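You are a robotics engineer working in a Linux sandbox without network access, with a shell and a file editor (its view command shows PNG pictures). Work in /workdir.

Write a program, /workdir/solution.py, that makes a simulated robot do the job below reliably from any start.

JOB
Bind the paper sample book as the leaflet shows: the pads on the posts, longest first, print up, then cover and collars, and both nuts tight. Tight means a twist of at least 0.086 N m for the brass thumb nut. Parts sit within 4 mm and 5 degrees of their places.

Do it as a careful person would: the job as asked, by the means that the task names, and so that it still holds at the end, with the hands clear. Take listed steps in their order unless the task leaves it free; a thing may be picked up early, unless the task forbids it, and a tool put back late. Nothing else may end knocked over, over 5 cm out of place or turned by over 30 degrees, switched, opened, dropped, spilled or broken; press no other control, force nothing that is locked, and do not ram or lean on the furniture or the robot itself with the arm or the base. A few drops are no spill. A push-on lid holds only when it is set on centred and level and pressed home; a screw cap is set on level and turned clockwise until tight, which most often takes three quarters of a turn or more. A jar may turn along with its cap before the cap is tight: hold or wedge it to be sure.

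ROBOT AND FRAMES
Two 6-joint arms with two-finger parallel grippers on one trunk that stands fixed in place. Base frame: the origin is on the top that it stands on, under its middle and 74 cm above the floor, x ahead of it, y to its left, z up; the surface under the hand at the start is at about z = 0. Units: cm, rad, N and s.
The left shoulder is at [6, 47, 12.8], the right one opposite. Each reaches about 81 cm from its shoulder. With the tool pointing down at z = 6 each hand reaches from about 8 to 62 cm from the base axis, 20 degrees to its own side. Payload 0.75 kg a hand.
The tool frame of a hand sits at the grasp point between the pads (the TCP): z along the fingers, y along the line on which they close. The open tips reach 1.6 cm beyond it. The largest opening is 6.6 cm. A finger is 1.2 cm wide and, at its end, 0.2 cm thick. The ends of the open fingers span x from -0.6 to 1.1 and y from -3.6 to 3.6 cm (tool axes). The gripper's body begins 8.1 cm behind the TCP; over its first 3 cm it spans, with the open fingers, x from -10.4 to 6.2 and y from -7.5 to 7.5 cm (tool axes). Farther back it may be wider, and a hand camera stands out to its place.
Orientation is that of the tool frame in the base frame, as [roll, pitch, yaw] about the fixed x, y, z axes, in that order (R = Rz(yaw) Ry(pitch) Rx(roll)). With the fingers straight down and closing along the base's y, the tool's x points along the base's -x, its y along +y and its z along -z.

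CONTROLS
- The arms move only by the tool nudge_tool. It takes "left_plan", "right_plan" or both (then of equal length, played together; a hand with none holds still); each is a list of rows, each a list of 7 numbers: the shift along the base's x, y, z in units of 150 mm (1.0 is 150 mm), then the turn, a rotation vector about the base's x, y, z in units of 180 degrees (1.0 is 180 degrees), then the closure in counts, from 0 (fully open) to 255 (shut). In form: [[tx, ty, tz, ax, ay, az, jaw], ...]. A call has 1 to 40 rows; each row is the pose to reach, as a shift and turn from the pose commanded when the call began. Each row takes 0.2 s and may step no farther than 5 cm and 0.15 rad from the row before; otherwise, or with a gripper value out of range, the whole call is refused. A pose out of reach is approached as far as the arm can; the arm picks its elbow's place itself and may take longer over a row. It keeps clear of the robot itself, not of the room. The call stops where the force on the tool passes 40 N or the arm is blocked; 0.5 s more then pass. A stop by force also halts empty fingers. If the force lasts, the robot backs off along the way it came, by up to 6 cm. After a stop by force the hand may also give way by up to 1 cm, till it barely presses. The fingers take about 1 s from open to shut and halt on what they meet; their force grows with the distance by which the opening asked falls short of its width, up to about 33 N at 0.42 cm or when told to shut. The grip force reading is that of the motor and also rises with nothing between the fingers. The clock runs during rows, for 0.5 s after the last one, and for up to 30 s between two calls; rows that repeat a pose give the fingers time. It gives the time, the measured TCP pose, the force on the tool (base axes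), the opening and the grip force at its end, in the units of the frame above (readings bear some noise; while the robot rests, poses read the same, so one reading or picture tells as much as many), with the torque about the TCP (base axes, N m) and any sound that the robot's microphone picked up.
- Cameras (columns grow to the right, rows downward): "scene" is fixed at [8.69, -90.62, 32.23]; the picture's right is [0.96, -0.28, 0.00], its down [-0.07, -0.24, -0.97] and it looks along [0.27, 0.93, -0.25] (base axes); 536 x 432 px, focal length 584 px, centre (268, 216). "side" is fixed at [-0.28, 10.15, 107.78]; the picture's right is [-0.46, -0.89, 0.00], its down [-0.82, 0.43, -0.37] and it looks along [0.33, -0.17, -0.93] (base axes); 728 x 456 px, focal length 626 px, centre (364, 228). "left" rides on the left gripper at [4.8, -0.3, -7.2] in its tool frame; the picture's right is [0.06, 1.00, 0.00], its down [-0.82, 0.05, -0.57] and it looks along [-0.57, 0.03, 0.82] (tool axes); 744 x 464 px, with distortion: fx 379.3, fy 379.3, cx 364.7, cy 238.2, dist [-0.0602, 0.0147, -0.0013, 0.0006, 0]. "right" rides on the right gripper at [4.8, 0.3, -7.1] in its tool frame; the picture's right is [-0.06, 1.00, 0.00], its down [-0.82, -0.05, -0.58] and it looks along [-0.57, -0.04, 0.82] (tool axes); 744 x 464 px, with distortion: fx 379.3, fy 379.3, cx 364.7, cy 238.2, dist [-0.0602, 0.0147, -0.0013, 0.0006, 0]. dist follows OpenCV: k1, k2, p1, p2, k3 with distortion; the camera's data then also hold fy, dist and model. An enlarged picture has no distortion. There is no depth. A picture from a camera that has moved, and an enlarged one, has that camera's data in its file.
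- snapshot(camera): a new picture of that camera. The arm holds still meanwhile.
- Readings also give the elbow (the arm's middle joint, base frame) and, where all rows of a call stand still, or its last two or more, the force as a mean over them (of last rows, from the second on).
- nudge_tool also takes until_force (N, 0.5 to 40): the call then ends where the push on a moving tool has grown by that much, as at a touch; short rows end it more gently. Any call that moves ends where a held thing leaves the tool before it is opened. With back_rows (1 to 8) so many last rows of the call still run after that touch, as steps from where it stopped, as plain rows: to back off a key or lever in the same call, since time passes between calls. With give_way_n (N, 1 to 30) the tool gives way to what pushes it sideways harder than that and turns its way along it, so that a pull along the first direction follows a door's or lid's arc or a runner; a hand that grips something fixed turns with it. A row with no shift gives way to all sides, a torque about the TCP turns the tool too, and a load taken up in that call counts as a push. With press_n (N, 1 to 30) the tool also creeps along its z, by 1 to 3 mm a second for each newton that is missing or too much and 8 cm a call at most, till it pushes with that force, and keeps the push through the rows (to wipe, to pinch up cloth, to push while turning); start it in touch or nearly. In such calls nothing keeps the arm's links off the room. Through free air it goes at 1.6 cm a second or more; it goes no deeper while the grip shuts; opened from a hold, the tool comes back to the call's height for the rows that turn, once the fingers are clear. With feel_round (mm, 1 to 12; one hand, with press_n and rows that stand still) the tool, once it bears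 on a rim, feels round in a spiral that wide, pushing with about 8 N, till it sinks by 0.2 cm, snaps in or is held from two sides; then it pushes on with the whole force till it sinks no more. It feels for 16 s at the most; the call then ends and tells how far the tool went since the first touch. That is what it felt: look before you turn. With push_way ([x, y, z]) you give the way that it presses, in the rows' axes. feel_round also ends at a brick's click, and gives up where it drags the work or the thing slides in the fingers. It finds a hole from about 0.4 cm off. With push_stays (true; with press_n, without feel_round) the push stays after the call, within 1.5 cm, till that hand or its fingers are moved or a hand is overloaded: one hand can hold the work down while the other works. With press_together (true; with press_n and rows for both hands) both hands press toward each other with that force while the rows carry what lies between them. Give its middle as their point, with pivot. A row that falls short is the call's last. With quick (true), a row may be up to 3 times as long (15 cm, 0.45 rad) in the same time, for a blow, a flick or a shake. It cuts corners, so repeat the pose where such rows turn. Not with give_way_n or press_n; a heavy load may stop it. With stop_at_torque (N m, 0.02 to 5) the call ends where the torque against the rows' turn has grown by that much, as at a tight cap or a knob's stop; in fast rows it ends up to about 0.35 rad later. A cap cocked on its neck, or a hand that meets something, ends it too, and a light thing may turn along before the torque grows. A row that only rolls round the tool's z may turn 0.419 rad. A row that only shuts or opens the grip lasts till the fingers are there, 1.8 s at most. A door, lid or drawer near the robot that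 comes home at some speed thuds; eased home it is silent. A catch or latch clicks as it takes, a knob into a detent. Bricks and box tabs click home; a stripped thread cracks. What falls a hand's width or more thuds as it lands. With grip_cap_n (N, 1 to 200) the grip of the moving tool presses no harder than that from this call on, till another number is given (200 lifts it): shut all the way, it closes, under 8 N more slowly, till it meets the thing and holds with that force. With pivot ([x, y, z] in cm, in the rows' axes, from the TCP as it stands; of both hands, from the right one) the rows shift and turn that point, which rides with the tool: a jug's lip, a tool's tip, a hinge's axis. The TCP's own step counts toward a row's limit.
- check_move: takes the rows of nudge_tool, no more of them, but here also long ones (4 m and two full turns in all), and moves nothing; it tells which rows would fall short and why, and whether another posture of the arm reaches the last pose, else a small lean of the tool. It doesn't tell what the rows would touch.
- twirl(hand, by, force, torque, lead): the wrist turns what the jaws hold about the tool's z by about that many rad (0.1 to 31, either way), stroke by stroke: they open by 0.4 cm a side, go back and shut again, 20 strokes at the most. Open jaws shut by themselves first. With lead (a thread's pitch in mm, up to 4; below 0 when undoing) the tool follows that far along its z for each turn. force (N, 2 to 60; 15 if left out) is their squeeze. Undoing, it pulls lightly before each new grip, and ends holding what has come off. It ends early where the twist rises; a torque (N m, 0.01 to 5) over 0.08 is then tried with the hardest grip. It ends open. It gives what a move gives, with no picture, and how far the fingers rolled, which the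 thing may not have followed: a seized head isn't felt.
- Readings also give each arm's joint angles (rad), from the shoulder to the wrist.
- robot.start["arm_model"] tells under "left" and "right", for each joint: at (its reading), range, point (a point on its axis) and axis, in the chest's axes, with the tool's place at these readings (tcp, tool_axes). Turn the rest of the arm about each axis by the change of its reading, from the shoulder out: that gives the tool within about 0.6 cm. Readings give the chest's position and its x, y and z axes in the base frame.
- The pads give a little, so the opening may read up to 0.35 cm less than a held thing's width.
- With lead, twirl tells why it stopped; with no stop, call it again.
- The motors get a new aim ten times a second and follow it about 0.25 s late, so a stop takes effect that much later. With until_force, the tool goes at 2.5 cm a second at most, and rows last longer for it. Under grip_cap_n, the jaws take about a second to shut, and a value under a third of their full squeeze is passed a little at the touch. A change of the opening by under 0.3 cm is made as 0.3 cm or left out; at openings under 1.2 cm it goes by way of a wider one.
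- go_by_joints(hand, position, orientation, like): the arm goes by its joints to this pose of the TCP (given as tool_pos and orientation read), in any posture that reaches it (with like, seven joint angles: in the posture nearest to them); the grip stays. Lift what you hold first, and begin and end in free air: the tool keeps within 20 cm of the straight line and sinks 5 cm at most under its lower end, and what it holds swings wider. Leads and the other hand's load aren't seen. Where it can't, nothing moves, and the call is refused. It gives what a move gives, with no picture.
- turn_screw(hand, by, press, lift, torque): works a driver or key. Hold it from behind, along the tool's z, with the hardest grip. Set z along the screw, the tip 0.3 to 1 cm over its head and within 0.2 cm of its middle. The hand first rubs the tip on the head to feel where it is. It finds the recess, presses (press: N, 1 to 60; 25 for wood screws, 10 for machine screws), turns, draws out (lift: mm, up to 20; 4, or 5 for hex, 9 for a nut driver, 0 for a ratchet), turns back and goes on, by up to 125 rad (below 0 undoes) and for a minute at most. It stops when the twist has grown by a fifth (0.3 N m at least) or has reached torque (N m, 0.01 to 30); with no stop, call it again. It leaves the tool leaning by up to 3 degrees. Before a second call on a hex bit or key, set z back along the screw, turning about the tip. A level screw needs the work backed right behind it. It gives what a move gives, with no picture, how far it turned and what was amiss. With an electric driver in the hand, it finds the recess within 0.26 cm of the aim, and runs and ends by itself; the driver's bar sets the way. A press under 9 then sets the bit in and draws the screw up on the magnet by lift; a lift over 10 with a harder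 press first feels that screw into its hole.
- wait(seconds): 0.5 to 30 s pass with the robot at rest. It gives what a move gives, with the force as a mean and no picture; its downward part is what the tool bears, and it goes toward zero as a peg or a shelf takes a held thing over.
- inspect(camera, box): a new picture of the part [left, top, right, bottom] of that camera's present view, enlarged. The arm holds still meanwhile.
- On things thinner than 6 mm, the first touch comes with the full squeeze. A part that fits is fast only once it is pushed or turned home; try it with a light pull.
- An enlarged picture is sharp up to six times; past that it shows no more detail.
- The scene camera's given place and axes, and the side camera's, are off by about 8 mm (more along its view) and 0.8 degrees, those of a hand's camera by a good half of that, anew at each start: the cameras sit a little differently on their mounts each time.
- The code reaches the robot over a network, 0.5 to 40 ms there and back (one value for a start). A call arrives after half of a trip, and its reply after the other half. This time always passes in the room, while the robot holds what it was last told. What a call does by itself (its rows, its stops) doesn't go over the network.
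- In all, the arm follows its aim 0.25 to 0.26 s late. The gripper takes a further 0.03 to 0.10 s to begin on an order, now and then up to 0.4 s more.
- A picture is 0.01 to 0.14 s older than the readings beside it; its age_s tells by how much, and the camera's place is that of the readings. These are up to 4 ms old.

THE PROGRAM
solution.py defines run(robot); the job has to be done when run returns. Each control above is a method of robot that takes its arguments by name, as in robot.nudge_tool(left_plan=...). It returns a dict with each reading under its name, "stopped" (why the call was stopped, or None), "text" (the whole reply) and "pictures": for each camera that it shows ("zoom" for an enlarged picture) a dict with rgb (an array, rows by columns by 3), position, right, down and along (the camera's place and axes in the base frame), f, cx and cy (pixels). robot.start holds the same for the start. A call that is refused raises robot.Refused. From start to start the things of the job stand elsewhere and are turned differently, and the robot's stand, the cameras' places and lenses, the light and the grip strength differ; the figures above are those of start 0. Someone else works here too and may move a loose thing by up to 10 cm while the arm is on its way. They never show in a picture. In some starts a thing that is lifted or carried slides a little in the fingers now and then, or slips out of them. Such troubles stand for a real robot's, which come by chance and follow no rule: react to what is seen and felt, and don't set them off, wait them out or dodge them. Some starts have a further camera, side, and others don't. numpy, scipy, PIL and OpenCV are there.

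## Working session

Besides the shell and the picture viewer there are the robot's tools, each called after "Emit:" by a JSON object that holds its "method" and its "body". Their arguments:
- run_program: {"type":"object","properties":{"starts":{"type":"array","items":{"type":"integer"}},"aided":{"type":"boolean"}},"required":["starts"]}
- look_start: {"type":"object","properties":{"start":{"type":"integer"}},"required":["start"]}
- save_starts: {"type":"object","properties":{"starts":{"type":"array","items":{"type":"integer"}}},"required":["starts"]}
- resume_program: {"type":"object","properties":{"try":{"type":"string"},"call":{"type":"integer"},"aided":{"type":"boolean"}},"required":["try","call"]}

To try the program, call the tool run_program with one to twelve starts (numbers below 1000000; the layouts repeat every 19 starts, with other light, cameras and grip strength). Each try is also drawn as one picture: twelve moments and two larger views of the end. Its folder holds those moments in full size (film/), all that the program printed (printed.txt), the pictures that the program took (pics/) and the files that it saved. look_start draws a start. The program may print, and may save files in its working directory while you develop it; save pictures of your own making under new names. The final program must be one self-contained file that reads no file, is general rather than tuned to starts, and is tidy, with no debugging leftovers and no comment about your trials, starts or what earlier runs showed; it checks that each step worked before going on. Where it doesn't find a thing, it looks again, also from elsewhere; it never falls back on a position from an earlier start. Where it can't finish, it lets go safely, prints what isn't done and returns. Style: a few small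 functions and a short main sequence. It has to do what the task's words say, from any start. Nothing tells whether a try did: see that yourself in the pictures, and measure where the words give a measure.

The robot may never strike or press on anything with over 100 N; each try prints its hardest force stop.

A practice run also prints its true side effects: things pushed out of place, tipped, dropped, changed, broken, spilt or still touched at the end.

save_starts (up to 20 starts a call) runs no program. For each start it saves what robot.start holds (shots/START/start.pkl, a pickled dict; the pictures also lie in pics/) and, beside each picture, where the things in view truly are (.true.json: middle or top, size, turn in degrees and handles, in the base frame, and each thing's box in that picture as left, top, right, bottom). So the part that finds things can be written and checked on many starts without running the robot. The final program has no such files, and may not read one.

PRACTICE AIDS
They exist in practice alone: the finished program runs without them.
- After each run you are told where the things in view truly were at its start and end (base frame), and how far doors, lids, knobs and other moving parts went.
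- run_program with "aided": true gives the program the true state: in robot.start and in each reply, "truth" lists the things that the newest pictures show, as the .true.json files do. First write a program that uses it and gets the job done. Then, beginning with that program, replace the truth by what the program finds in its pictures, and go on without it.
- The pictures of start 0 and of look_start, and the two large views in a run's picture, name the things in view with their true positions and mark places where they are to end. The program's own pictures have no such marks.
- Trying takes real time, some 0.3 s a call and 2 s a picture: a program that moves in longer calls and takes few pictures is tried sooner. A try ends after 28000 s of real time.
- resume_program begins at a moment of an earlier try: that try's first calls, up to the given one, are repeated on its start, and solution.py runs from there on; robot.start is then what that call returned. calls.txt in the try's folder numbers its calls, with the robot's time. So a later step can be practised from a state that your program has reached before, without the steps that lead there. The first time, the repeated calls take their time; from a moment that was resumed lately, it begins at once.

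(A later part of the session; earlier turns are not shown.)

View /workdir/v.png

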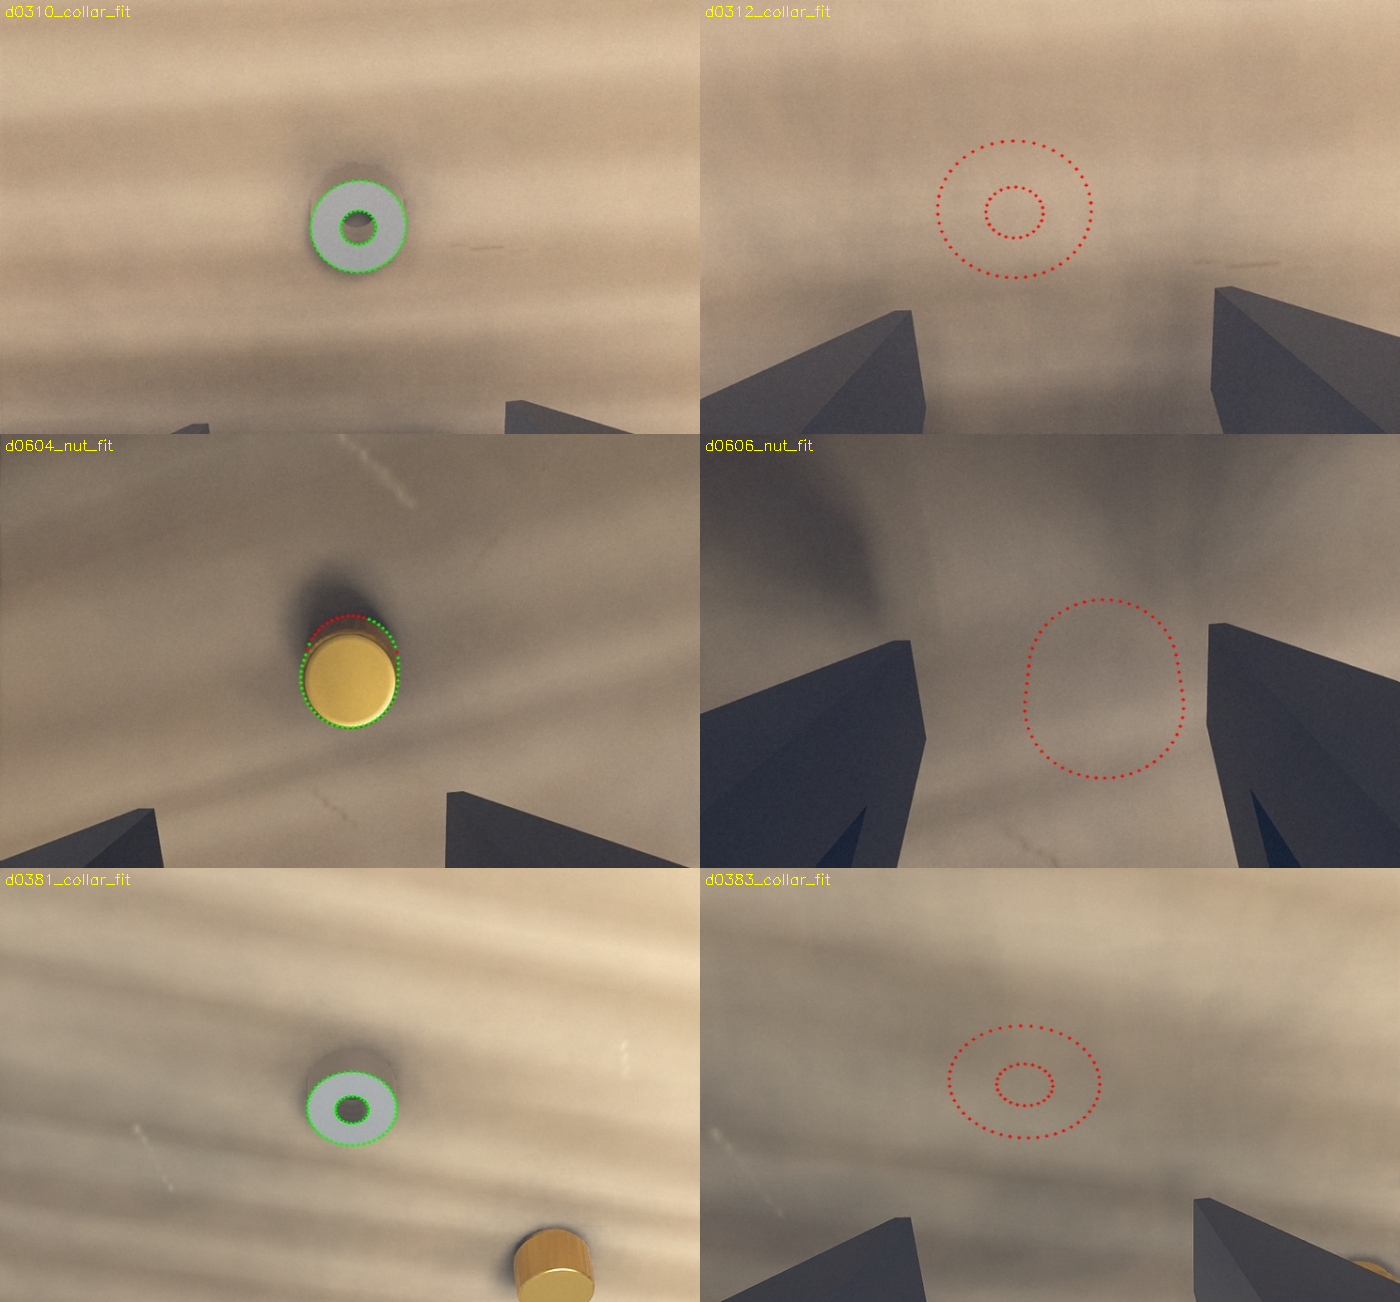

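Emit:
{"method": "run_program", "body": {"starts": [128,116,117,119,120,121,122,123,125,127,130,132]}}

```text
start 128: the program ran to its end; ended at 1573 s after 850 calls; force stops 0; side effects: none; picture: runs/033_start128/film.png
truly, at the start (base frame, cm): black sample pad middle [27.5, -39.7, 1.7], turned -96.0 degrees; purple sample pad middle [23.9, 36.8, 1.7], turned -72.0 degrees; blue sample pad middle [29.1, 20.4, 1.7], turned -72.0 degrees; teal sample pad middle [29.4, -22.6, 1.7], turned -96.0 degrees; green sample pad middle [26.5, 28.6, 1.7], turned -72.0 degrees; yellow sample pad middle [30.3, -14.1, 1.7], turned -96.0 degrees; orange sample pad middle [28.5, -31.2, 1.7], turned -96.0 degrees; red sample pad middle [31.7, 12.2, 1.7], turned -72.0 degrees; pink sample pad middle [44.6, 20.7, 1.7], turned -95.0 degrees; leather cover middle [43.9, 12.1, 1.7], turned -95.0 degrees; steel collar middle [43.1, -8.8, 0.3], turned 44.0 degrees; steel collar middle [52.1, 6.3, 0.3], turned 34.0 degrees; brass thumb nut middle [27.3, -7.4, 0.6], turned -165.0 degrees; brass thumb nut middle [35.0, -6.6, 0.6], turned 114.0 degrees; ribbed rest middle [28.9, -26.9, 0.7], turned -96.0 degrees; peg board middle [47.0, -22.0, 0.7], turned -90.0 degrees
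truly, at the end (base frame, cm): black sample pad middle [31.7, 0.0, 1.3], turned -90.0 degrees; purple sample pad middle [32.5, 0.0, 1.9], turned -91.0 degrees; blue sample pad middle [33.2, 0.1, 2.5], turned -91.0 degrees; teal sample pad middle [34.0, 0.1, 3.1], turned -91.0 degrees; green sample pad middle [34.7, 0.0, 3.7], turned -91.0 degrees; yellow sample pad middle [35.5, 0.1, 4.3], turned -92.0 degrees; orange sample pad middle [36.2, 0.1, 4.9], turned -92.0 degrees; red sample pad middle [37.0, 0.0, 5.5], turned -91.0 degrees; pink sample pad middle [37.8, 0.0, 6.1], turned -90.0 degrees; leather cover middle [38.6, 0.0, 6.6], turned -90.0 degrees; steel collar middle [40.5, -1.8, 7.1], turned -38.0 degrees; steel collar middle [40.6, 1.8, 7.1], turned -15.0 degrees; brass thumb nut middle [40.5, 1.8, 8.0], turned 23.0 degrees; brass thumb nut middle [40.5, -1.8, 8.0], turned -56.0 degrees; ribbed rest middle [29.0, -26.8, 0.7], turned -96.0 degrees; ribbed rest middle [27.7, 24.5, 0.7], turned -72.0 degrees
[70] purple pad: stopped in row 7 (left hand): the held thing left the tool; the
[850] The book is bound.

start 116: the program ran to its end; ended at 1682 s after 937 calls; force stops 0; side effects: none; picture: runs/033_start116/film.png
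truly, at the start (base frame, cm): black sample pad middle [25.1, -32.0, 1.7], turned -109.0 degrees; purple sample pad middle [34.6, 53.7, 1.7], turned -97.0 degrees; blue sample pad middle [32.4, 36.6, 1.7], turned -97.0 degrees; teal sample pad middle [30.6, -15.7, 1.7], turned -109.0 degrees; green sample pad middle [33.5, 45.2, 1.7], turned -97.0 degrees; yellow sample pad middle [33.3, -7.5, 1.7], turned -109.0 degrees; orange sample pad middle [27.9, -23.9, 1.7], turned -109.0 degrees; red sample pad middle [31.3, 28.1, 1.7], turned -97.0 degrees; pink sample pad middle [47.7, 34.2, 1.7], turned -92.0 degrees; leather cover middle [47.4, 25.7, 1.7], turned -92.0 degrees; steel collar middle [20.1, 3.0, 0.3], turned -12.0 degrees; steel collar middle [43.0, 0.6, 0.3], turned -57.0 degrees; brass thumb nut middle [44.9, -21.1, 0.7], turned 88.0 degrees; brass thumb nut middle [29.7, 0.6, 0.6], turned -164.0 degrees; back board middle [31.3, 10.0, 4.4], turned -90.0 degrees; ribbed rest middle [29.2, -19.8, 0.7], turned -109.0 degrees
truly, at the end (base frame, cm): black sample pad middle [31.7, 10.0, 1.3], turned -90.0 degrees; purple sample pad middle [32.4, 9.9, 1.9], turned -89.0 degrees; blue sample pad middle [33.2, 9.7, 2.5], turned -88.0 degrees; teal sample pad middle [34.0, 9.8, 3.1], turned -88.0 degrees; green sample pad middle [34.7, 9.8, 3.7], turned -88.0 degrees; yellow sample pad middle [35.4, 9.9, 4.3], turned -90.0 degrees; orange sample pad middle [36.2, 9.9, 4.9], turned -90.0 degrees; red sample pad middle [36.9, 10.0, 5.5], turned -90.0 degrees; pink sample pad middle [37.7, 10.0, 6.1], turned -90.0 degrees; leather cover middle [38.4, 10.0, 6.6], turned -91.0 degrees; steel collar middle [40.5, 8.2, 7.1], turned 65.0 degrees; steel collar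 middle [40.6, 11.8, 7.1], turned -145.0 degrees; brass thumb nut middle [40.5, 8.2, 8.0], turned 74.0 degrees; brass thumb nut middle [40.5, 11.8, 8.0], turned 76.0 degrees; ribbed rest middle [33.0, 40.9, 0.7], turned -97.0 degrees; ribbed rest middle [29.2, -19.8, 0.7], turned -109.0 degrees
[125] blue pad: stopped in row 9 (left hand): the held thing left the tool; the c
[319] orange pad: stopped in row 7 (right hand): the held thing left the tool; th
[937] The book is bound.

start 117: the program ran to its end; ended at 1388 s after 757 calls; force stops 1, the hardest at 40 N; side effects: none; picture: runs/033_start117/film.png
truly, at the start (base frame, cm): black sample pad middle [23.2, -26.9, 1.7], turned -87.0 degrees; purple sample pad middle [35.5, 52.9, 1.7], turned -108.0 degrees; blue sample pad middle [30.1, 36.5, 1.7], turned -108.0 degrees; teal sample pad middle [22.3, -9.7, 1.7], turned -87.0 degrees; green sample pad middle [32.8, 44.7, 1.7], turned -108.0 degrees; yellow sample pad middle [21.9, -1.1, 1.7], turned -87.0 degrees; orange sample pad middle [22.7, -18.3, 1.7], turned -87.0 degrees; red sample pad middle [27.5, 28.3, 1.7], turned -108.0 degrees; pink sample pad middle [49.1, 32.5, 1.7], turned -98.0 degrees; leather cover middle [47.9, 24.0, 1.7], turned -98.0 degrees; steel collar middle [22.2, 19.7, 0.3], turned 120.0 degrees; steel collar middle [39.2, -30.7, 0.3], turned 83.0 degrees; brass thumb nut middle [39.3, -8.9, 0.6], turned 8.0 degrees; brass thumb nut middle [47.4, 5.6, 0.6], turned -34.0 degrees; back board middle [31.3, 10.0, 4.4], turned -90.0 degrees; ribbed rest middle [48.5, 28.2, 0.7], turned -98.0 degrees
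truly, at the end (base frame, cm): black sample pad middle [31.7, 10.0, 1.3], turned -90.0 degrees; purple sample pad middle [32.5, 9.9, 1.9], turned -90.0 degrees; blue sample pad middle [33.2, 9.7, 2.5], turned -88.0 degrees; teal sample pad middle [34.0, 9.9, 3.1], turned -89.0 degrees; green sample pad middle [34.8, 9.9, 3.7], turned -89.0 degrees; yellow sample pad middle [35.4, 10.0, 4.3], turned -90.0 degrees; orange sample pad middle [36.3, 10.0, 4.9], turned -90.0 degrees; red sample pad middle [37.0, 10.0, 5.5], turned -90.0 degrees; pink sample pad middle [37.7, 10.1, 6.1], turned -91.0 degrees; leather cover middle [38.4, 10.1, 6.6], turned -91.0 degrees; steel collar middle [40.5, 11.8, 7.2], turned 150.0 degrees; steel collar middle [40.5, 8.2, 7.1], turned 108.0 degrees; brass thumb nut middle [40.5, 11.8, 8.0], turned 8.0 degrees; brass thumb nut middle [40.5, 8.2, 8.0], turned -116.0 degrees; ribbed rest middle [31.5, 40.6, 0.7], turned -108.0 degrees; ribbed rest middle [48.5, 28.2, 0.7], turned -98.0 degrees
[61] black pad: it is not where it was seen
[133] purple pad: stopped in row 11 (left hand): the held thing left the tool; th
[244] teal pad: stopped in row 5 (left hand): the force on the tool passed its li
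[757] The book is bound.

start 119: the program ran to its end; ended at 1363 s after 741 calls; force stops 0; side effects: none; picture: runs/033_start119/film.png
truly, at the start (base frame, cm): black sample pad middle [27.6, -28.5, 1.7], turned -79.0 degrees; purple sample pad middle [28.6, 52.0, 1.7], turned -91.0 degrees; blue sample pad middle [28.2, 34.8, 1.7], turned -91.0 degrees; teal sample pad middle [24.3, -11.6, 1.7], turned -79.0 degrees; green sample pad middle [28.4, 43.4, 1.7], turned -91.0 degrees; yellow sample pad middle [22.7, -3.2, 1.7], turned -79.0 degrees; orange sample pad middle [25.9, -20.1, 1.7], turned -79.0 degrees; red sample pad middle [27.9, 26.2, 1.7], turned -91.0 degrees; pink sample pad middle [45.5, 31.4, 1.7], turned -100.0 degrees; leather cover middle [44.0, 23.0, 1.7], turned -100.0 degrees; steel collar middle [54.8, -16.3, 0.3], turned 153.0 degrees; steel collar middle [45.9, -35.0, 0.3], turned -146.0 degrees; brass thumb nut middle [48.7, 13.7, 0.6], turned -32.0 degrees; brass thumb nut middle [50.8, -23.9, 0.6], turned 81.0 degrees; back board middle [31.3, 10.0, 4.4], turned -90.0 degrees; ribbed rest middle [25.1, -15.9, 0.7], turned -79.0 degrees
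truly, at the end (base frame, cm): black sample pad middle [31.7, 10.0, 1.3], turned -90.0 degrees; purple sample pad middle [32.5, 9.9, 1.9], turned -89.0 degrees; blue sample pad middle [33.2, 9.8, 2.5], turned -89.0 degrees; teal sample pad middle [34.0, 9.8, 3.1], turned -89.0 degrees; green sample pad middle [34.7, 10.0, 3.7], turned -90.0 degrees; yellow sample pad middle [35.5, 9.9, 4.3], turned -89.0 degrees; orange sample pad middle [36.2, 10.0, 4.9], turned -90.0 degrees; red sample pad middle [37.0, 10.0, 5.5], turned -90.0 degrees; pink sample pad middle [37.7, 10.0, 6.1], turned -90.0 degrees; leather cover middle [38.4, 10.1, 6.6], turned -91.0 degrees; steel collar middle [40.5, 11.8, 7.2], turned -136.0 degrees; steel collar middle [40.5, 8.2, 7.2], turned -115.0 degrees; brass thumb nut middle [40.5, 8.2, 8.0], turned -125.0 degrees; brass thumb nut middle [40.5, 11.8, 8.0], turned 142.0 degrees; ribbed rest middle [28.3, 39.1, 0.7], turned -91.0 degrees; ribbed rest middle [44.8, 27.2, 0.7], turned -100.0 degrees
[741] The book is bound.

start 120: the program ran to its end; ended at 1441 s after 821 calls; force stops 0; side effects: none; picture: runs/033_start120/film.png
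truly, at the start (base frame, cm): black sample pad middle [29.2, -27.1, 1.7], turned -65.0 degrees; purple sample pad middle [28.5, 50.5, 1.7], turned -97.0 degrees; blue sample pad middle [26.5, 33.4, 1.7], turned -97.0 degrees; teal sample pad middle [21.9, -11.5, 1.7], turned -65.0 degrees; green sample pad middle [27.5, 41.9, 1.7], turned -97.0 degrees; yellow sample pad middle [18.3, -3.7, 1.7], turned -65.0 degrees; orange sample pad middle [25.5, -19.3, 1.7], turned -65.0 degrees; red sample pad middle [25.4, 24.9, 1.7], turned -97.0 degrees; pink sample pad middle [44.9, 27.9, 1.7], turned -57.0 degrees; leather cover middle [49.6, 20.7, 1.7], turned -57.0 degrees; steel collar middle [38.6, -10.6, 0.3], turned 171.0 degrees; steel collar middle [38.6, -0.1, 0.3], turned 6.0 degrees; brass thumb nut middle [48.7, 7.9, 0.6], turned -162.0 degrees; brass thumb nut middle [49.1, -10.1, 1.4], turned -40.0 degrees; back board middle [31.3, 10.0, 4.4], turned -90.0 degrees; ribbed rest middle [23.7, -15.4, 0.7], turned -65.0 degrees
truly, at the end (base frame, cm): black sample pad middle [31.7, 10.0, 1.3], turned -90.0 degrees; purple sample pad middle [32.5, 10.1, 1.9], turned -90.0 degrees; blue sample pad middle [33.2, 10.0, 2.5], turned -90.0 degrees; teal sample pad middle [34.0, 10.0, 3.1], turned -90.0 degrees; green sample pad middle [34.8, 10.0, 3.7], turned -90.0 degrees; yellow sample pad middle [35.5, 10.1, 4.3], turned -91.0 degrees; orange sample pad middle [36.3, 10.1, 4.9], turned -91.0 degrees; red sample pad middle [36.9, 10.1, 5.5], turned -91.0 degrees; pink sample pad middle [37.7, 10.0, 6.1], turned -91.0 degrees; leather cover middle [38.4, 10.0, 6.6], turned -91.0 degrees; steel collar middle [40.5, 11.8, 7.1], turned -133.0 degrees; steel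 collar middle [40.5, 8.3, 7.1], turned 29.0 degrees; brass thumb nut middle [40.5, 11.8, 8.0], turned 173.0 degrees; brass thumb nut middle [40.5, 8.2, 8.0], turned -53.0 degrees; ribbed rest middle [27.0, 37.6, 0.7], turned -97.0 degrees; ribbed rest middle [23.9, -15.9, 0.7], turned -65.0 degrees
[562] nut: it is not where it was seen
[821] The book is bound.

start 121: the program ran to its end; ended at 1374 s after 737 calls; force stops 0; side effects: none; picture: runs/033_start121/film.png
truly, at the start (base frame, cm): black sample pad middle [28.2, -51.5, 1.7], turned -98.0 degrees; purple sample pad middle [15.2, 29.8, 1.7], turned -76.0 degrees; blue sample pad middle [19.2, 13.1, 1.7], turned -76.0 degrees; teal sample pad middle [30.5, -34.5, 1.7], turned -98.0 degrees; green sample pad middle [17.2, 21.5, 1.7], turned -76.0 degrees; yellow sample pad middle [31.7, -26.0, 1.7], turned -98.0 degrees; orange sample pad middle [29.4, -43.0, 1.7], turned -98.0 degrees; red sample pad middle [21.2, 4.8, 1.7], turned -76.0 degrees; pink sample pad middle [44.9, 16.8, 1.7], turned -107.0 degrees; leather cover middle [42.3, 8.6, 1.7], turned -107.0 degrees; steel collar middle [21.1, -25.4, 0.3], turned -178.0 degrees; steel collar middle [52.8, -28.6, 0.3], turned 144.0 degrees; brass thumb nut middle [41.3, -26.2, 0.6], turned -142.0 degrees; brass thumb nut middle [51.8, -23.4, 0.6], turned -60.0 degrees; ribbed rest middle [29.9, -38.8, 0.7], turned -98.0 degrees; reply card pack middle [67.0, 35.0, 4.5], turned -83.0 degrees
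truly, at the end (base frame, cm): black sample pad middle [31.7, -9.9, 1.3], turned -90.0 degrees; purple sample pad middle [32.4, -9.8, 1.9], turned -91.0 degrees; blue sample pad middle [33.2, -9.9, 2.5], turned -91.0 degrees; teal sample pad middle [34.0, -9.9, 3.1], turned -90.0 degrees; green sample pad middle [34.7, -10.0, 3.7], turned -89.0 degrees; yellow sample pad middle [35.4, -10.0, 4.3], turned -89.0 degrees; orange sample pad middle [36.2, -10.0, 4.9], turned -89.0 degrees; red sample pad middle [37.0, -10.0, 5.5], turned -89.0 degrees; pink sample pad middle [37.7, -10.0, 6.1], turned -90.0 degrees; leather cover middle [38.5, -10.0, 6.6], turned -91.0 degrees; steel collar middle [40.5, -11.7, 7.2], turned 145.0 degrees; steel collar middle [40.5, -8.2, 7.1], turned 116.0 degrees; brass thumb nut middle [40.5, -11.7, 8.0], turned 169.0 degrees; brass thumb nut middle [40.5, -8.1, 8.0], turned 84.0 degrees; ribbed rest middle [30.0, -38.7, 0.7], turned -98.0 degrees; peg board middle [47.0, -32.0, 0.7], turned -90.0 degrees
[737] The book is bound.

start 122: the program ran to its end; ended at 1331 s after 720 calls; force stops 0; side effects: none; picture: runs/033_start122/film.png
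truly, at the start (base frame, cm): black sample pad middle [26.2, -52.3, 1.7], turned -103.0 degrees; purple sample pad middle [27.2, 29.2, 1.7], turned -89.0 degrees; blue sample pad middle [27.5, 12.0, 1.7], turned -89.0 degrees; teal sample pad middle [30.0, -35.5, 1.7], turned -103.0 degrees; green sample pad middle [27.3, 20.6, 1.7], turned -89.0 degrees; yellow sample pad middle [31.9, -27.1, 1.7], turned -103.0 degrees; orange sample pad middle [28.1, -43.9, 1.7], turned -103.0 degrees; red sample pad middle [27.6, 3.4, 1.7], turned -89.0 degrees; pink sample pad middle [47.4, 16.0, 1.7], turned -114.0 degrees; leather cover middle [43.9, 8.1, 1.7], turned -114.0 degrees; steel collar middle [55.2, -40.3, 0.3], turned 179.0 degrees; steel collar middle [35.0, -2.2, 0.3], turned -100.0 degrees; brass thumb nut middle [40.9, -37.3, 0.6], turned 61.0 degrees; brass thumb nut middle [40.2, -18.0, 0.6], turned -42.0 degrees; ribbed rest middle [29.1, -39.7, 0.7], turned -103.0 degrees; peg board middle [47.0, -32.0, 0.7], turned -90.0 degrees
truly, at the end (base frame, cm): black sample pad middle [31.7, -10.0, 1.3], turned -90.0 degrees; purple sample pad middle [32.4, -10.0, 1.9], turned -91.0 degrees; blue sample pad middle [33.2, -9.7, 2.5], turned -92.0 degrees; teal sample pad middle [34.0, -9.7, 3.1], turned -92.0 degrees; green sample pad middle [34.7, -9.8, 3.7], turned -91.0 degrees; yellow sample pad middle [35.5, -10.0, 4.3], turned -90.0 degrees; orange sample pad middle [36.2, -10.1, 4.9], turned -90.0 degrees; red sample pad middle [37.0, -10.0, 5.5], turned -89.0 degrees; pink sample pad middle [37.7, -10.0, 6.1], turned -90.0 degrees; leather cover middle [38.5, -9.9, 6.6], turned -91.0 degrees; steel collar middle [40.6, -8.2, 7.1], turned 174.0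 degrees; steel collar middle [40.6, -11.8, 7.1], turned 164.0 degrees; brass thumb nut middle [40.5, -11.8, 8.0], turned 15.0 degrees; brass thumb nut middle [40.5, -8.2, 8.0], turned 72.0 degrees; ribbed rest middle [29.1, -39.6, 0.7], turned -103.0 degrees; peg board middle [47.0, -32.0, 0.7], turned -90.0 degrees
[720] The book is bound.

start 123: the program ran to its end; ended at 1304 s after 706 calls; force stops 0; side effects: none; picture: runs/033_start123/film.png
truly, at the start (base frame, cm): black sample pad middle [24.9, -29.6, 1.7], turned -97.0 degrees; purple sample pad middle [24.8, 48.0, 1.7], turned -88.0 degrees; blue sample pad middle [25.5, 30.8, 1.7], turned -88.0 degrees; teal sample pad middle [26.9, -12.6, 1.7], turned -97.0 degrees; green sample pad middle [25.2, 39.4, 1.7], turned -88.0 degrees; yellow sample pad middle [27.9, -4.0, 1.7], turned -97.0 degrees; orange sample pad middle [25.9, -21.1, 1.7], turned -97.0 degrees; red sample pad middle [25.9, 22.2, 1.7], turned -88.0 degrees; pink sample pad middle [45.9, 35.6, 1.7], turned -102.0 degrees; leather cover middle [44.2, 27.1, 1.7], turned -102.0 degrees; steel collar middle [38.1, -31.3, 0.3], turned 58.0 degrees; steel collar middle [48.5, 7.7, 0.3], turned -34.0 degrees; brass thumb nut middle [43.0, -25.5, 0.6], turned -162.0 degrees; brass thumb nut middle [32.9, 3.3, 0.6], turned 54.0 degrees; back board middle [31.3, 10.0, 4.4], turned -90.0 degrees; ribbed rest middle [26.4, -16.8, 0.7], turned -97.0 degrees
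truly, at the end (base frame, cm): black sample pad middle [31.7, 10.0, 1.3], turned -90.0 degrees; purple sample pad middle [32.5, 10.1, 1.9], turned -90.0 degrees; blue sample pad middle [33.2, 10.1, 2.5], turned -91.0 degrees; teal sample pad middle [34.0, 10.1, 3.1], turned -90.0 degrees; green sample pad middle [34.8, 10.1, 3.7], turned -90.0 degrees; yellow sample pad middle [35.5, 10.1, 4.3], turned -91.0 degrees; orange sample pad middle [36.3, 10.1, 4.9], turned -90.0 degrees; red sample pad middle [37.0, 10.1, 5.5], turned -91.0 degrees; pink sample pad middle [37.7, 10.0, 6.1], turned -91.0 degrees; leather cover middle [38.5, 10.0, 6.6], turned -91.0 degrees; steel collar middle [40.5, 8.2, 7.1], turned 90.0 degrees; steel collar middle [40.5, 11.8, 7.1], turned 19.0 degrees; brass thumb nut middle [40.5, 8.2, 8.0], turned -146.0 degrees; brass thumb nut middle [40.5, 11.8, 8.0], turned 79.0 degrees; ribbed rest middle [25.4, 35.1, 0.7], turned -88.0 degrees; ribbed rest middle [45.1, 31.4, 0.7], turned -102.0 degrees
[706] The book is bound.

start 125: the program ran to its end; ended at 1374 s after 762 calls; force stops 0; side effects: none; picture: runs/033_start125/film.png
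truly, at the start (base frame, cm): black sample pad middle [26.8, -29.0, 1.7], turned -104.0 degrees; purple sample pad middle [28.7, 50.6, 1.7], turned -86.0 degrees; blue sample pad middle [30.0, 33.4, 1.7], turned -86.0 degrees; teal sample pad middle [31.0, -12.3, 1.7], turned -104.0 degrees; green sample pad middle [29.4, 42.0, 1.7], turned -86.0 degrees; yellow sample pad middle [33.2, -4.0, 1.7], turned -104.0 degrees; orange sample pad middle [28.9, -20.6, 1.7], turned -104.0 degrees; red sample pad middle [30.7, 24.8, 1.7], turned -86.0 degrees; pink sample pad middle [46.9, 32.3, 1.7], turned -74.0 degrees; leather cover middle [49.2, 24.1, 1.7], turned -74.0 degrees; steel collar middle [46.4, -30.0, 0.3], turned -79.0 degrees; steel collar middle [51.9, -17.5, 0.3], turned 12.0 degrees; brass thumb nut middle [41.8, -23.5, 0.6], turned -178.0 degrees; brass thumb nut middle [47.5, 5.5, 0.6], turned -68.0 degrees; back board middle [31.3, 10.0, 4.4], turned -90.0 degrees; card stock pack middle [66.0, -35.0, 6.3], turned -87.0 degrees
truly, at the end (base frame, cm): black sample pad middle [31.7, 10.0, 1.3], turned -90.0 degrees; purple sample pad middle [32.5, 9.7, 1.9], turned -89.0 degrees; blue sample pad middle [33.2, 9.8, 2.5], turned -89.0 degrees; teal sample pad middle [34.0, 10.2, 3.1], turned -91.0 degrees; green sample pad middle [34.8, 10.1, 3.7], turned -91.0 degrees; yellow sample pad middle [35.5, 10.1, 4.3], turned -91.0 degrees; orange sample pad middle [36.2, 10.1, 4.9], turned -91.0 degrees; red sample pad middle [37.0, 10.1, 5.5], turned -91.0 degrees; pink sample pad middle [37.7, 10.1, 6.1], turned -91.0 degrees; leather cover middle [38.5, 10.1, 6.6], turned -92.0 degrees; steel collar middle [40.5, 11.8, 7.2], turned 48.0 degrees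; steel collar middle [40.5, 8.2, 7.1], turned 43.0 degrees; brass thumb nut middle [40.5, 8.2, 8.0], turned -172.0 degrees; brass thumb nut middle [40.5, 11.8, 8.0], turned -116.0 degrees; ribbed rest middle [29.7, 37.6, 0.7], turned -86.0 degrees; ribbed rest middle [48.0, 28.2, 0.7], turned -74.0 degrees
[434] collar: it cannot be lined up with the posts
[762] The book is bound.

start 127: the program ran to its end; ended at 1301 s after 708 calls; force stops 0; side effects: none; picture: runs/033_start127/film.png
truly, at the start (base frame, cm): black sample pad middle [17.9, -29.0, 1.7], turned -102.0 degrees; purple sample pad middle [25.0, 48.9, 1.7], turned -104.0 degrees; blue sample pad middle [20.9, 32.2, 1.7], turned -104.0 degrees; teal sample pad middle [21.4, -12.2, 1.7], turned -102.0 degrees; green sample pad middle [22.9, 40.5, 1.7], turned -104.0 degrees; yellow sample pad middle [23.2, -3.8, 1.7], turned -102.0 degrees; orange sample pad middle [19.7, -20.6, 1.7], turned -102.0 degrees; red sample pad middle [18.9, 23.8, 1.7], turned -104.0 degrees; pink sample pad middle [47.5, 38.8, 1.7], turned -110.0 degrees; leather cover middle [44.5, 30.7, 1.7], turned -110.0 degrees; steel collar middle [45.4, 20.6, 0.3], turned 37.0 degrees; steel collar middle [55.1, -24.0, 0.3], turned -133.0 degrees; brass thumb nut middle [36.8, -23.1, 0.6], turned -117.0 degrees; brass thumb nut middle [33.9, -17.3, 0.6], turned -140.0 degrees; back board middle [31.3, 10.0, 4.4], turned -90.0 degrees; ribbed rest middle [20.6, -16.4, 0.7], turned -102.0 degrees
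truly, at the end (base frame, cm): black sample pad middle [31.7, 10.0, 1.3], turned -90.0 degrees; purple sample pad middle [32.5, 9.9, 1.9], turned -90.0 degrees; blue sample pad middle [33.3, 9.9, 2.5], turned -90.0 degrees; teal sample pad middle [34.0, 10.1, 3.1], turned -91.0 degrees; green sample pad middle [34.7, 10.1, 3.7], turned -91.0 degrees; yellow sample pad middle [35.5, 10.1, 4.3], turned -91.0 degrees; orange sample pad middle [36.2, 9.9, 4.9], turned -89.0 degrees; red sample pad middle [37.0, 9.9, 5.5], turned -89.0 degrees; pink sample pad middle [37.8, 9.9, 6.1], turned -89.0 degrees; leather cover middle [38.5, 10.0, 6.6], turned -90.0 degrees; steel collar middle [40.5, 11.8, 7.2], turned 50.0 degrees; steel collar middle [40.6, 8.2, 7.1], turned -127.0 degrees; brass thumb nut middle [40.5, 11.8, 8.1], turned -70.0 degrees; brass thumb nut middle [40.5, 8.2, 8.0], turned -154.0 degrees; ribbed rest middle [21.9, 36.4, 0.7], turned -104.0 degrees; ribbed rest middle [46.0, 34.7, 0.7], turned -110.0 degrees
[708] The book is bound.

start 130: the program ran to its end; ended at 1266 s after 697 calls; force stops 0; side effects: none; picture: runs/033_start130/film.png
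truly, at the start (base frame, cm): black sample pad middle [24.6, -32.5, 1.7], turned -98.0 degrees; purple sample pad middle [23.8, 48.0, 1.7], turned -102.0 degrees; blue sample pad middle [20.3, 31.2, 1.7], turned -102.0 degrees; teal sample pad middle [26.9, -15.5, 1.7], turned -98.0 degrees; green sample pad middle [22.0, 39.6, 1.7], turned -102.0 degrees; yellow sample pad middle [28.1, -7.0, 1.7], turned -98.0 degrees; orange sample pad middle [25.8, -24.0, 1.7], turned -98.0 degrees; red sample pad middle [18.6, 22.8, 1.7], turned -102.0 degrees; pink sample pad middle [43.3, 40.5, 1.7], turned -52.0 degrees; leather cover middle [48.6, 33.6, 1.7], turned -52.0 degrees; steel collar middle [29.0, 0.7, 0.3], turned 0.0 degrees; steel collar middle [36.2, 19.3, 0.3], turned 177.0 degrees; brass thumb nut middle [32.6, 21.0, 0.6], turned -113.0 degrees; brass thumb nut middle [49.1, 11.4, 0.6], turned 179.0 degrees; back board middle [31.3, 10.0, 4.4], turned -90.0 degrees; peg board middle [47.0, -12.0, 0.7], turned -90.0 degrees
truly, at the end (base frame, cm): black sample pad middle [31.7, 10.0, 1.3], turned -90.0 degrees; purple sample pad middle [32.5, 9.9, 1.9], turned -90.0 degrees; blue sample pad middle [33.2, 10.1, 2.5], turned -91.0 degrees; teal sample pad middle [34.0, 10.1, 3.1], turned -91.0 degrees; green sample pad middle [34.8, 10.1, 3.7], turned -91.0 degrees; yellow sample pad middle [35.4, 10.0, 4.3], turned -91.0 degrees; orange sample pad middle [36.2, 10.0, 4.9], turned -91.0 degrees; red sample pad middle [37.0, 10.1, 5.5], turned -91.0 degrees; pink sample pad middle [37.7, 10.1, 6.1], turned -91.0 degrees; leather cover middle [38.4, 10.0, 6.6], turned -91.0 degrees; steel collar middle [40.5, 11.8, 7.1], turned 16.0 degrees; steel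 collar middle [40.5, 8.2, 7.1], turned -172.0 degrees; brass thumb nut middle [40.5, 11.8, 8.0], turned -152.0 degrees; brass thumb nut middle [40.5, 8.2, 8.0], turned -82.0 degrees; ribbed rest middle [21.2, 35.4, 0.7], turned -102.0 degrees; ribbed rest middle [46.0, 37.0, 0.7], turned -52.0 degrees
[697] The book is bound.

start 132: the program ran to its end; ended at 951 s after 576 calls; force stops 0; side effects: none; picture: runs/033_start132/film.png
truly, at the start (base frame, cm): black sample pad middle [32.8, -53.6, 1.7], turned -91.0 degrees; purple sample pad middle [18.2, 30.3, 1.7], turned -88.0 degrees; blue sample pad middle [18.9, 13.1, 1.7], turned -88.0 degrees; teal sample pad middle [33.0, -36.4, 1.7], turned -91.0 degrees; green sample pad middle [18.5, 21.7, 1.7], turned -88.0 degrees; yellow sample pad middle [33.1, -27.8, 1.7], turned -91.0 degrees; orange sample pad middle [32.9, -45.0, 1.7], turned -91.0 degrees; red sample pad middle [19.2, 4.5, 1.7], turned -88.0 degrees; pink sample pad middle [44.0, 22.4, 1.7], turned -61.0 degrees; leather cover middle [48.1, 14.8, 1.7], turned -61.0 degrees; steel collar middle [52.5, -21.8, 0.3], turned 114.0 degrees; steel collar middle [49.4, 1.0, 0.3], turned -153.0 degrees; brass thumb nut middle [34.9, 6.0, 0.6], turned 164.0 degrees; brass thumb nut middle [16.1, -37.6, 0.6], turned 24.0 degrees; ribbed rest middle [33.0, -40.7, 0.7], turned -91.0 degrees; reply card pack middle [67.0, 35.0, 4.5], turned -83.0 degrees
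truly, at the end (base frame, cm): black sample pad middle [31.6, -10.2, 1.3], turned -89.0 degrees; purple sample pad middle [32.4, -10.1, 1.9], turned -89.0 degrees; blue sample pad middle [33.1, -10.2, 2.5], turned -89.0 degrees; teal sample pad middle [33.9, -10.3, 3.1], turned -88.0 degrees; green sample pad middle [34.7, -10.3, 3.7], turned -88.0 degrees; yellow sample pad middle [35.4, -10.2, 4.3], turned -88.0 degrees; orange sample pad middle [36.2, -10.1, 4.9], turned -88.0 degrees; red sample pad middle [36.9, -10.2, 5.5], turned -88.0 degrees; pink sample pad middle [37.6, -10.1, 6.1], turned -90.0 degrees; leather cover middle [38.4, -10.1, 6.6], turned -90.0 degrees; steel collar middle [40.5, -11.9, 7.2], turned 113.0 degrees; steel collar middle [40.4, -8.3, 7.2], turned 156.0 degrees; brass thumb nut middle [32.3, -0.1, 0.6], turned 164.0 degrees; brass thumb nut middle [24.7, -35.0, 0.6], turned 21.0 degrees; back board middle [31.3, -10.0, 4.4], turned -90.0 degrees; ribbed rest middle [18.7, 17.3, 0.7], turned -88.0 degrees
[508] nut: it is not where it was seen
[549] nut: the fingers missed it
[571] nut: row 9 steps farther than a row can; nothing moved
[572] nut: row 9 steps farther than a row can; nothing moved
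stuck
```

```bash
cd /workdir; sed -n '/\[49[0-9]\]/,$p' runs/033_start132/trace.txt | cut -c1-200 | tail -70
```

```text
[491]   sink -0.09 [40.12 -8.74  9.29] [-0.5, -2.6, 0.5]
[492]   held ok 0.71 [ 0.1 -0.  -0.1] [ 0.  -0.1  0. ] at [40.38 -8.75  7.86]
[494]   press [-0.1 -0.1 -2.5] [ 0.1  0.2 -0.2] [-0.5, -1.3, 3.5]
[498]   fit ok 0.86 [-0.2 -0.7 -1. ] [-0.  0. -0.] at [40.36 -8.81  7.26]
[498] STATE 498
[501]   examine0 ok 1.00 [-1.2 -0.3 -2.6] [ 0. -0.  0.] at [ 15.88 -37.78   0.34]
[501] PLAN nut right from [ 15.9 -37.8   0.3] 75.0 tilt 0.0 to [ 40.3 -12.2   8.1] -0.0 True
[506]   fit ok 0.95 [-1.7  0.3  2.5] [-0. -0. -0.] at [ 15.71 -37.75   0.59]
[508]   fit BAD 0.00 [-3.5 -3.5  0. ] [0. 0. 0.] at [ 15.36 -38.1    0.59]
[508] PRINT nut: it is not where it was seen
[508] STATE 508
[512]   examine0 ok 1.00 [ 0.2  1.7 -1.9] [ 0. -0.  0.] at [35.02  5.67  0.41]
[512] PLAN nut left from [35.   5.7  0.4] -30.0 tilt 0.0 to [32.   0.   0.6] -30.0 False
[516]   fit ok 1.00 [-0.3 -0.8  2.7] [-0.  0.  0.] at [34.99  5.59  0.68]
[518]   fit ok 0.93 [0.4 0.  0.4] [-0.  0. -0.] at [35.03  5.6   0.72]
[522]   press [ 0.3  0.3 -0.9] [ 0.4  0.2 -0. ] [1.2, -0.5, 8.5]
[523]   grip 255 1.37 [34.98  5.53  1.64]
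[525]   held ok 1.00 [ 0.2  0.1 -0.1] [-0.1 -0.2 -0. ] at [35.03  5.61  4.46]
[529]   press [ 0.7  1.2 -0.9] [ 0.2 -0.2 -0. ] [1.4, -0.5, 12.1]
[535]   examine0 ok 0.95 [-1.2 -1.6 -5.2] [-0. -0. -0.] at [32.13 -0.16  0.08]
[535] PLAN nut right from [32.1 -0.2  0.1] 30.0 tilt 0.0 to [ 40.3 -12.2   8.1] -0.0 True
[538]   fit ok 0.98 [-0.5  3.   4.9] [-0.  0.  0.] at [32.08  0.14  0.57]
[540]   fit ok 1.00 [-0.3  0.2  1.4] [-0. -0. -0.] at [32.05  0.16  0.71]
[548]   press [-4.3 -7.6  0.8] [-2.2  1.1  0.2] [-3.3, -3.4, 1.2]
[549]   grip 255 1.18 [31.59 -0.75  3.28]
[549] PRINT nut: the fingers missed it
[551] STATE 551
[571] PRINT nut: row 9 steps farther than a row can; nothing moved
[571] STATE 571
[572] PRINT nut: row 9 steps farther than a row can; nothing moved
[572] STATE 572
[573] PRINT nut: row 9 steps farther than a row can; nothing moved
[573] STATE 573
[574] PRINT nut: row 9 steps farther than a row can; nothing moved
[574] STATE 574
[575] PRINT nut: row 9 steps farther than a row can; nothing moved
[575] STATE 575
[576] PRINT nut: row 9 steps farther than a row can; nothing moved
```

```bash
cd /workdir; grep -n -B22 -A22 "force on the tool" runs/033_start117/trace.txt | cut -c1-200; echo; grep -n -B16 -A12 "lined up" runs/033_start125/trace.txt | cut -c1-200
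```

```text
58-[203]   held ok 1.00 [-0.1  0.   0.1] [-0.1 -0.3 -0.1] at [35.89  9.76 10.13]
59-[204]   hover [ 0.5 -0.7 15.8] [-1.4 -1.   0.1]
60-[206]   sink 0.04 [38.26  9.79 10.37] [-6.0, 6.2, -2.1]
61-[207]   settle [ 0.3 -0.2  0.3] [ 0.1  0.3 -0. ]
62-[209]   sink -0.21 [38.22  9.82  8.91] [-3.0, 3.7, -1.1]
63-[210]   held ok 0.89 [ 0.1  0.  -0. ] [0.1 0.3 0.1] at [40.17  9.86  7.97]
64-[211]   press [-0.6 -0.8 -0.8] [0.2 0.2 0.1] [1.0, 0.5, 7.5]
65-[216]   fit ok 0.84 [-0.6 -1.3  0.1] [-0.1 -0.5  0.4] at [40.07  9.7   2.92]
66-[216] PLAN teal pad left from [28.4 -9.6  2. ] 3.0 tilt 24.0 to [40.   9.8  3.4] -0.0 True
67-[220]   fit ok 1.00 [-0.   0.3  0.8] [-0.1  0.3  0. ] at [28.36 -9.54  2.08]
68-[222]   fit ok 1.00 [ 0.5 -0.2  0.1] [ 0.1 -0.2 -0.1] at [28.41 -9.57  2.09]
69-[224]   press [ -1.4   3.7 -12.8] [ 0.4 -0.2 -0.3] [-2.8, 14.1, -0.8]
70-[225]   grip 255 5.4 [26.03 -9.3   1.96]
71-[227]   held ok 0.94 [-1.8  0.9  0.4] [-0.3 -0.   2.8] at [28.09 -9.16  5.91]
72-[229]   posts ok 0.96 [ 0.3 -0.8  0.2] [ 0. -0. -0.] at [40.15  9.75  1.13]
73-[229]   held ok 0.88 [-0.2 -0.1  0.1] [ 0.1 -0.3 -0. ] at [31.79  9.7  10.63]
74-[230]   hover [ 0.9 -2.2 14.6] [-1.7 -0.8  0. ]
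75-[232]   sink 0.10 [38.12  9.57  9.36] [-1.7, 2.4, 0.5]
76-[237]   settle [-0.1  0.3 -3.3] [ 0.5  0.8 -0.1]
77-[239]   sink -0.12 [37.92  9.8   7.94] [0.3, -0.3, 1.6]
78-[240]   held ok 0.76 [ 0.1 -0.   0.2] [-0.2 -0.4 -0.2] at [40.16  9.74  8.07]
79-[244]   press [ 0.9 -1.5 11.4] [-1.  -0.2  0.2] [-3.0, 1.9, 7.4]
80:[244] PRINT teal pad: stopped in row 5 (left hand): the force on the tool passed its limit at 40 N (the readings are from after the stop); the commanded pose is now the measured one
81-[249]   fit ok 0.83 [ 0.2 -0.5 -0.1] [0.3 0.1 0. ] at [40.17  9.7   3.52]
82-[249] STATE 249
83-[249] PLAN green pad left from [38.1 42.7  2. ] -18.0 tilt 0.0 to [40.   9.8  4. ] -0.0 True
84-[252]   fit ok 1.00 [ 1.6  1.7 -0.2] [-0.  -0.   0.5] at [38.22 42.84  1.98]
85-[254]   fit ok 1.00 [-0.1 -0.2  0.1] [ 0.2 -0.   0.1] at [38.21 42.83  2.  ]
86-[257]   press [-0.7 -0.5  1.4] [-0.1  0.1  0.1] [-7.6, -0.8, 10.4]
87-[258]   grip 255 5.51 [36.32 43.57  3.1 ]
88-[260]   held ok 0.84 [0.1 0.5 0.2] [0.1 0.1 1. ] at [38.11 42.95  5.9 ]
89-[262]   posts ok 0.97 [ 0.1 -0.2 -0.2] [-0.   0.   0.1] at [40.16  9.73  1.11]
90-[262]   held ok 0.98 [-0.1 -0.   0.2] [-0.1 -0.5 -0. ] at [36.05  9.82 10.42]
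91-[263]   hover [ 2.3 -1.1 14.8] [-1.2 -1.3 -0. ]
92-[265]   sink -0.07 [38.35  9.56 10.41] [-6.1, 6.1, -0.7]
93-[270]   settle [ 0.   0.2 -2.9] [ 0.4  1.1 -0.1]
94-[271]   sink 0.07 [38.1   9.79  9.35] [-4.5, 5.7, -0.8]
95-[272]   held ok 0.98 [0. 0. 0.] [-0.1  0.5 -0.1] at [40.11  9.82  8.24]
96-[273]   press [-0.1  0.3 -2.1] [ 0.1  0.2 -0.1] [3.5, -2.8, 11.1]
97-[278]   fit ok 0.85 [-0.5 -0.1  0.4] [-0.2 -0.7  0.6] at [40.11  9.72  4.15]
98-[278] PLAN yellow pad left from [26.5 -1.   2. ] 3.0 tilt 0.0 to [40.   9.8  4.6] -0.0 True
99-[281]   fit ok 1.00 [ 0.1  0.3 -0. ] [-0.  -0.2 -0. ] at [26.48 -1.02  2.  ]
100-[283]   fit ok 1.00 [0.  0.1 0.6] [-0.1 -0.  -0. ] at [26.49 -1.01  2.06]
101-[286]   press [0.4 0.2 1.2] [-0.1 -0.1 -0.1] [1.2, -3.2, 14.5]
102-[287]   grip 255 5.54 [24.56 -1.01  3.13]

183-[407]   sink 0.13 [39.91  8.39 10.63] [0.0, 0.1, 1.7]
184-[417]   settle [ 1.6  0.6 -3.5] [ 3.4 -3.  -0.3]
185-[421]   sink 0.52 [40.32  8.51  9.77] [-3.5, -5.9, 12.2]
186-[422]   held BAD 0.12 [-9.2 -5.7  3.9] [ 0.1 -0.5  0. ] at [39.8   8.1   8.66]
187-[423]   grip 255 1.3 [40.28  8.52  9.74]
188-[424]   hover [ 0.4  0.4 23.4] [ 1.8 -1.   0. ]
189-[426]   posts ok 0.92 [ 0.1 -0.6 -0.3] [-0.  -0.  -0.1] at [40.3  10.29  1.03]
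190-[426]   held BAD 0.14 [ 5.9  6.1 -6.4] [-1.1  1.1 -0. ] at [40.87 10.54  9.67]
191-[428]   posts ok 0.95 [ 0.3 -0.6 -0.2] [-0. -0. -0.] at [40.32 10.29  1.03]
192-[428]   held BAD 0.11 [ 5.1  1.8 -4.6] [-1.5  2.6  0. ] at [42.52  7.97 10.45]
193-[430]   posts ok 0.90 [ 0.1 -0.8  0.1] [-0.  -0.  -0.1] at [40.31 10.28  1.06]
194-[430]   held BAD 0.17 [ 4.8  1.6 -3.8] [-1.   2.5  0. ] at [41.21  9.72  9.97]
195-[432]   posts ok 0.82 [ 0.  -1.1 -0.2] [-0.  -0.  -0.2] at [40.29 10.24  1.03]
196-[432]   held BAD 0.10 [ 5.8  2.  -5. ] [-1.4  2.4 -0. ] at [41.76  9.22 10.51]
197-[434]   posts ok 0.98 [ 0.3 -0.7 -0.2] [-0.  -0.  -0.1] at [40.32 10.28  1.03]
198-[434]   held BAD 0.10 [ 1.5 -4.9 -0.6] [-0.5  1.5 -0. ] at [40.33  9.28 10.31]
199:[434] PRINT collar: it cannot be lined up with the posts
200-[439]   press [-0.3  1.6  1.7] [ 0.7  0.  -0.2] [0.4, 0.7, 5.4]
201-[444]   examine0 ok 1.00 [ 0.9 -0.5  1.3] [ 0. -0. -0.] at [ 11.84 -12.05   0.43]
202-[444] PLAN collar left from [ 11.8 -12.1   0.4] -75.0 tilt 12.0 to [40.2 12.   7.2] 1.0 True
203-[449]   fit ok 1.00 [ 0.2 -2.5 -1.9] [0. 0. 0.] at [ 11.86 -12.3    0.23]
204-[451]   fit ok 0.93 [ 0.1 -0.7 -0.3] [0. 0. 0.] at [ 11.87 -12.37   0.2 ]
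205-[454]   press [ 0.   2.  -0.5] [0.5 0.1 0.3] [-1.8, 4.1, 10.6]
206-[455]   grip 255 1.36 [ 11.97 -12.09   1.64]
207-[457]   held ok 0.71 [0.  0.2 0.3] [0.6 0.1 0. ] at [ 11.95 -12.24   4.5 ]
208-[460]   posts ok 0.96 [ 0.2 -0.8  0.5] [ 0.  -0.  -0.2] at [40.32 10.21  1.1 ]
209-[460]   held ok 0.90 [-0.3 -0.   0.3] [ 0.1  0.  -0. ] at [41.33 10.47 11.15]
210-[461]   hover [-0.5  1.1 17.8] [-1.5 -1.1 -0. ]
211-[463]   sink 0.05 [40.07 12.25 10.53] [-4.2, 4.8, -0.4]
```

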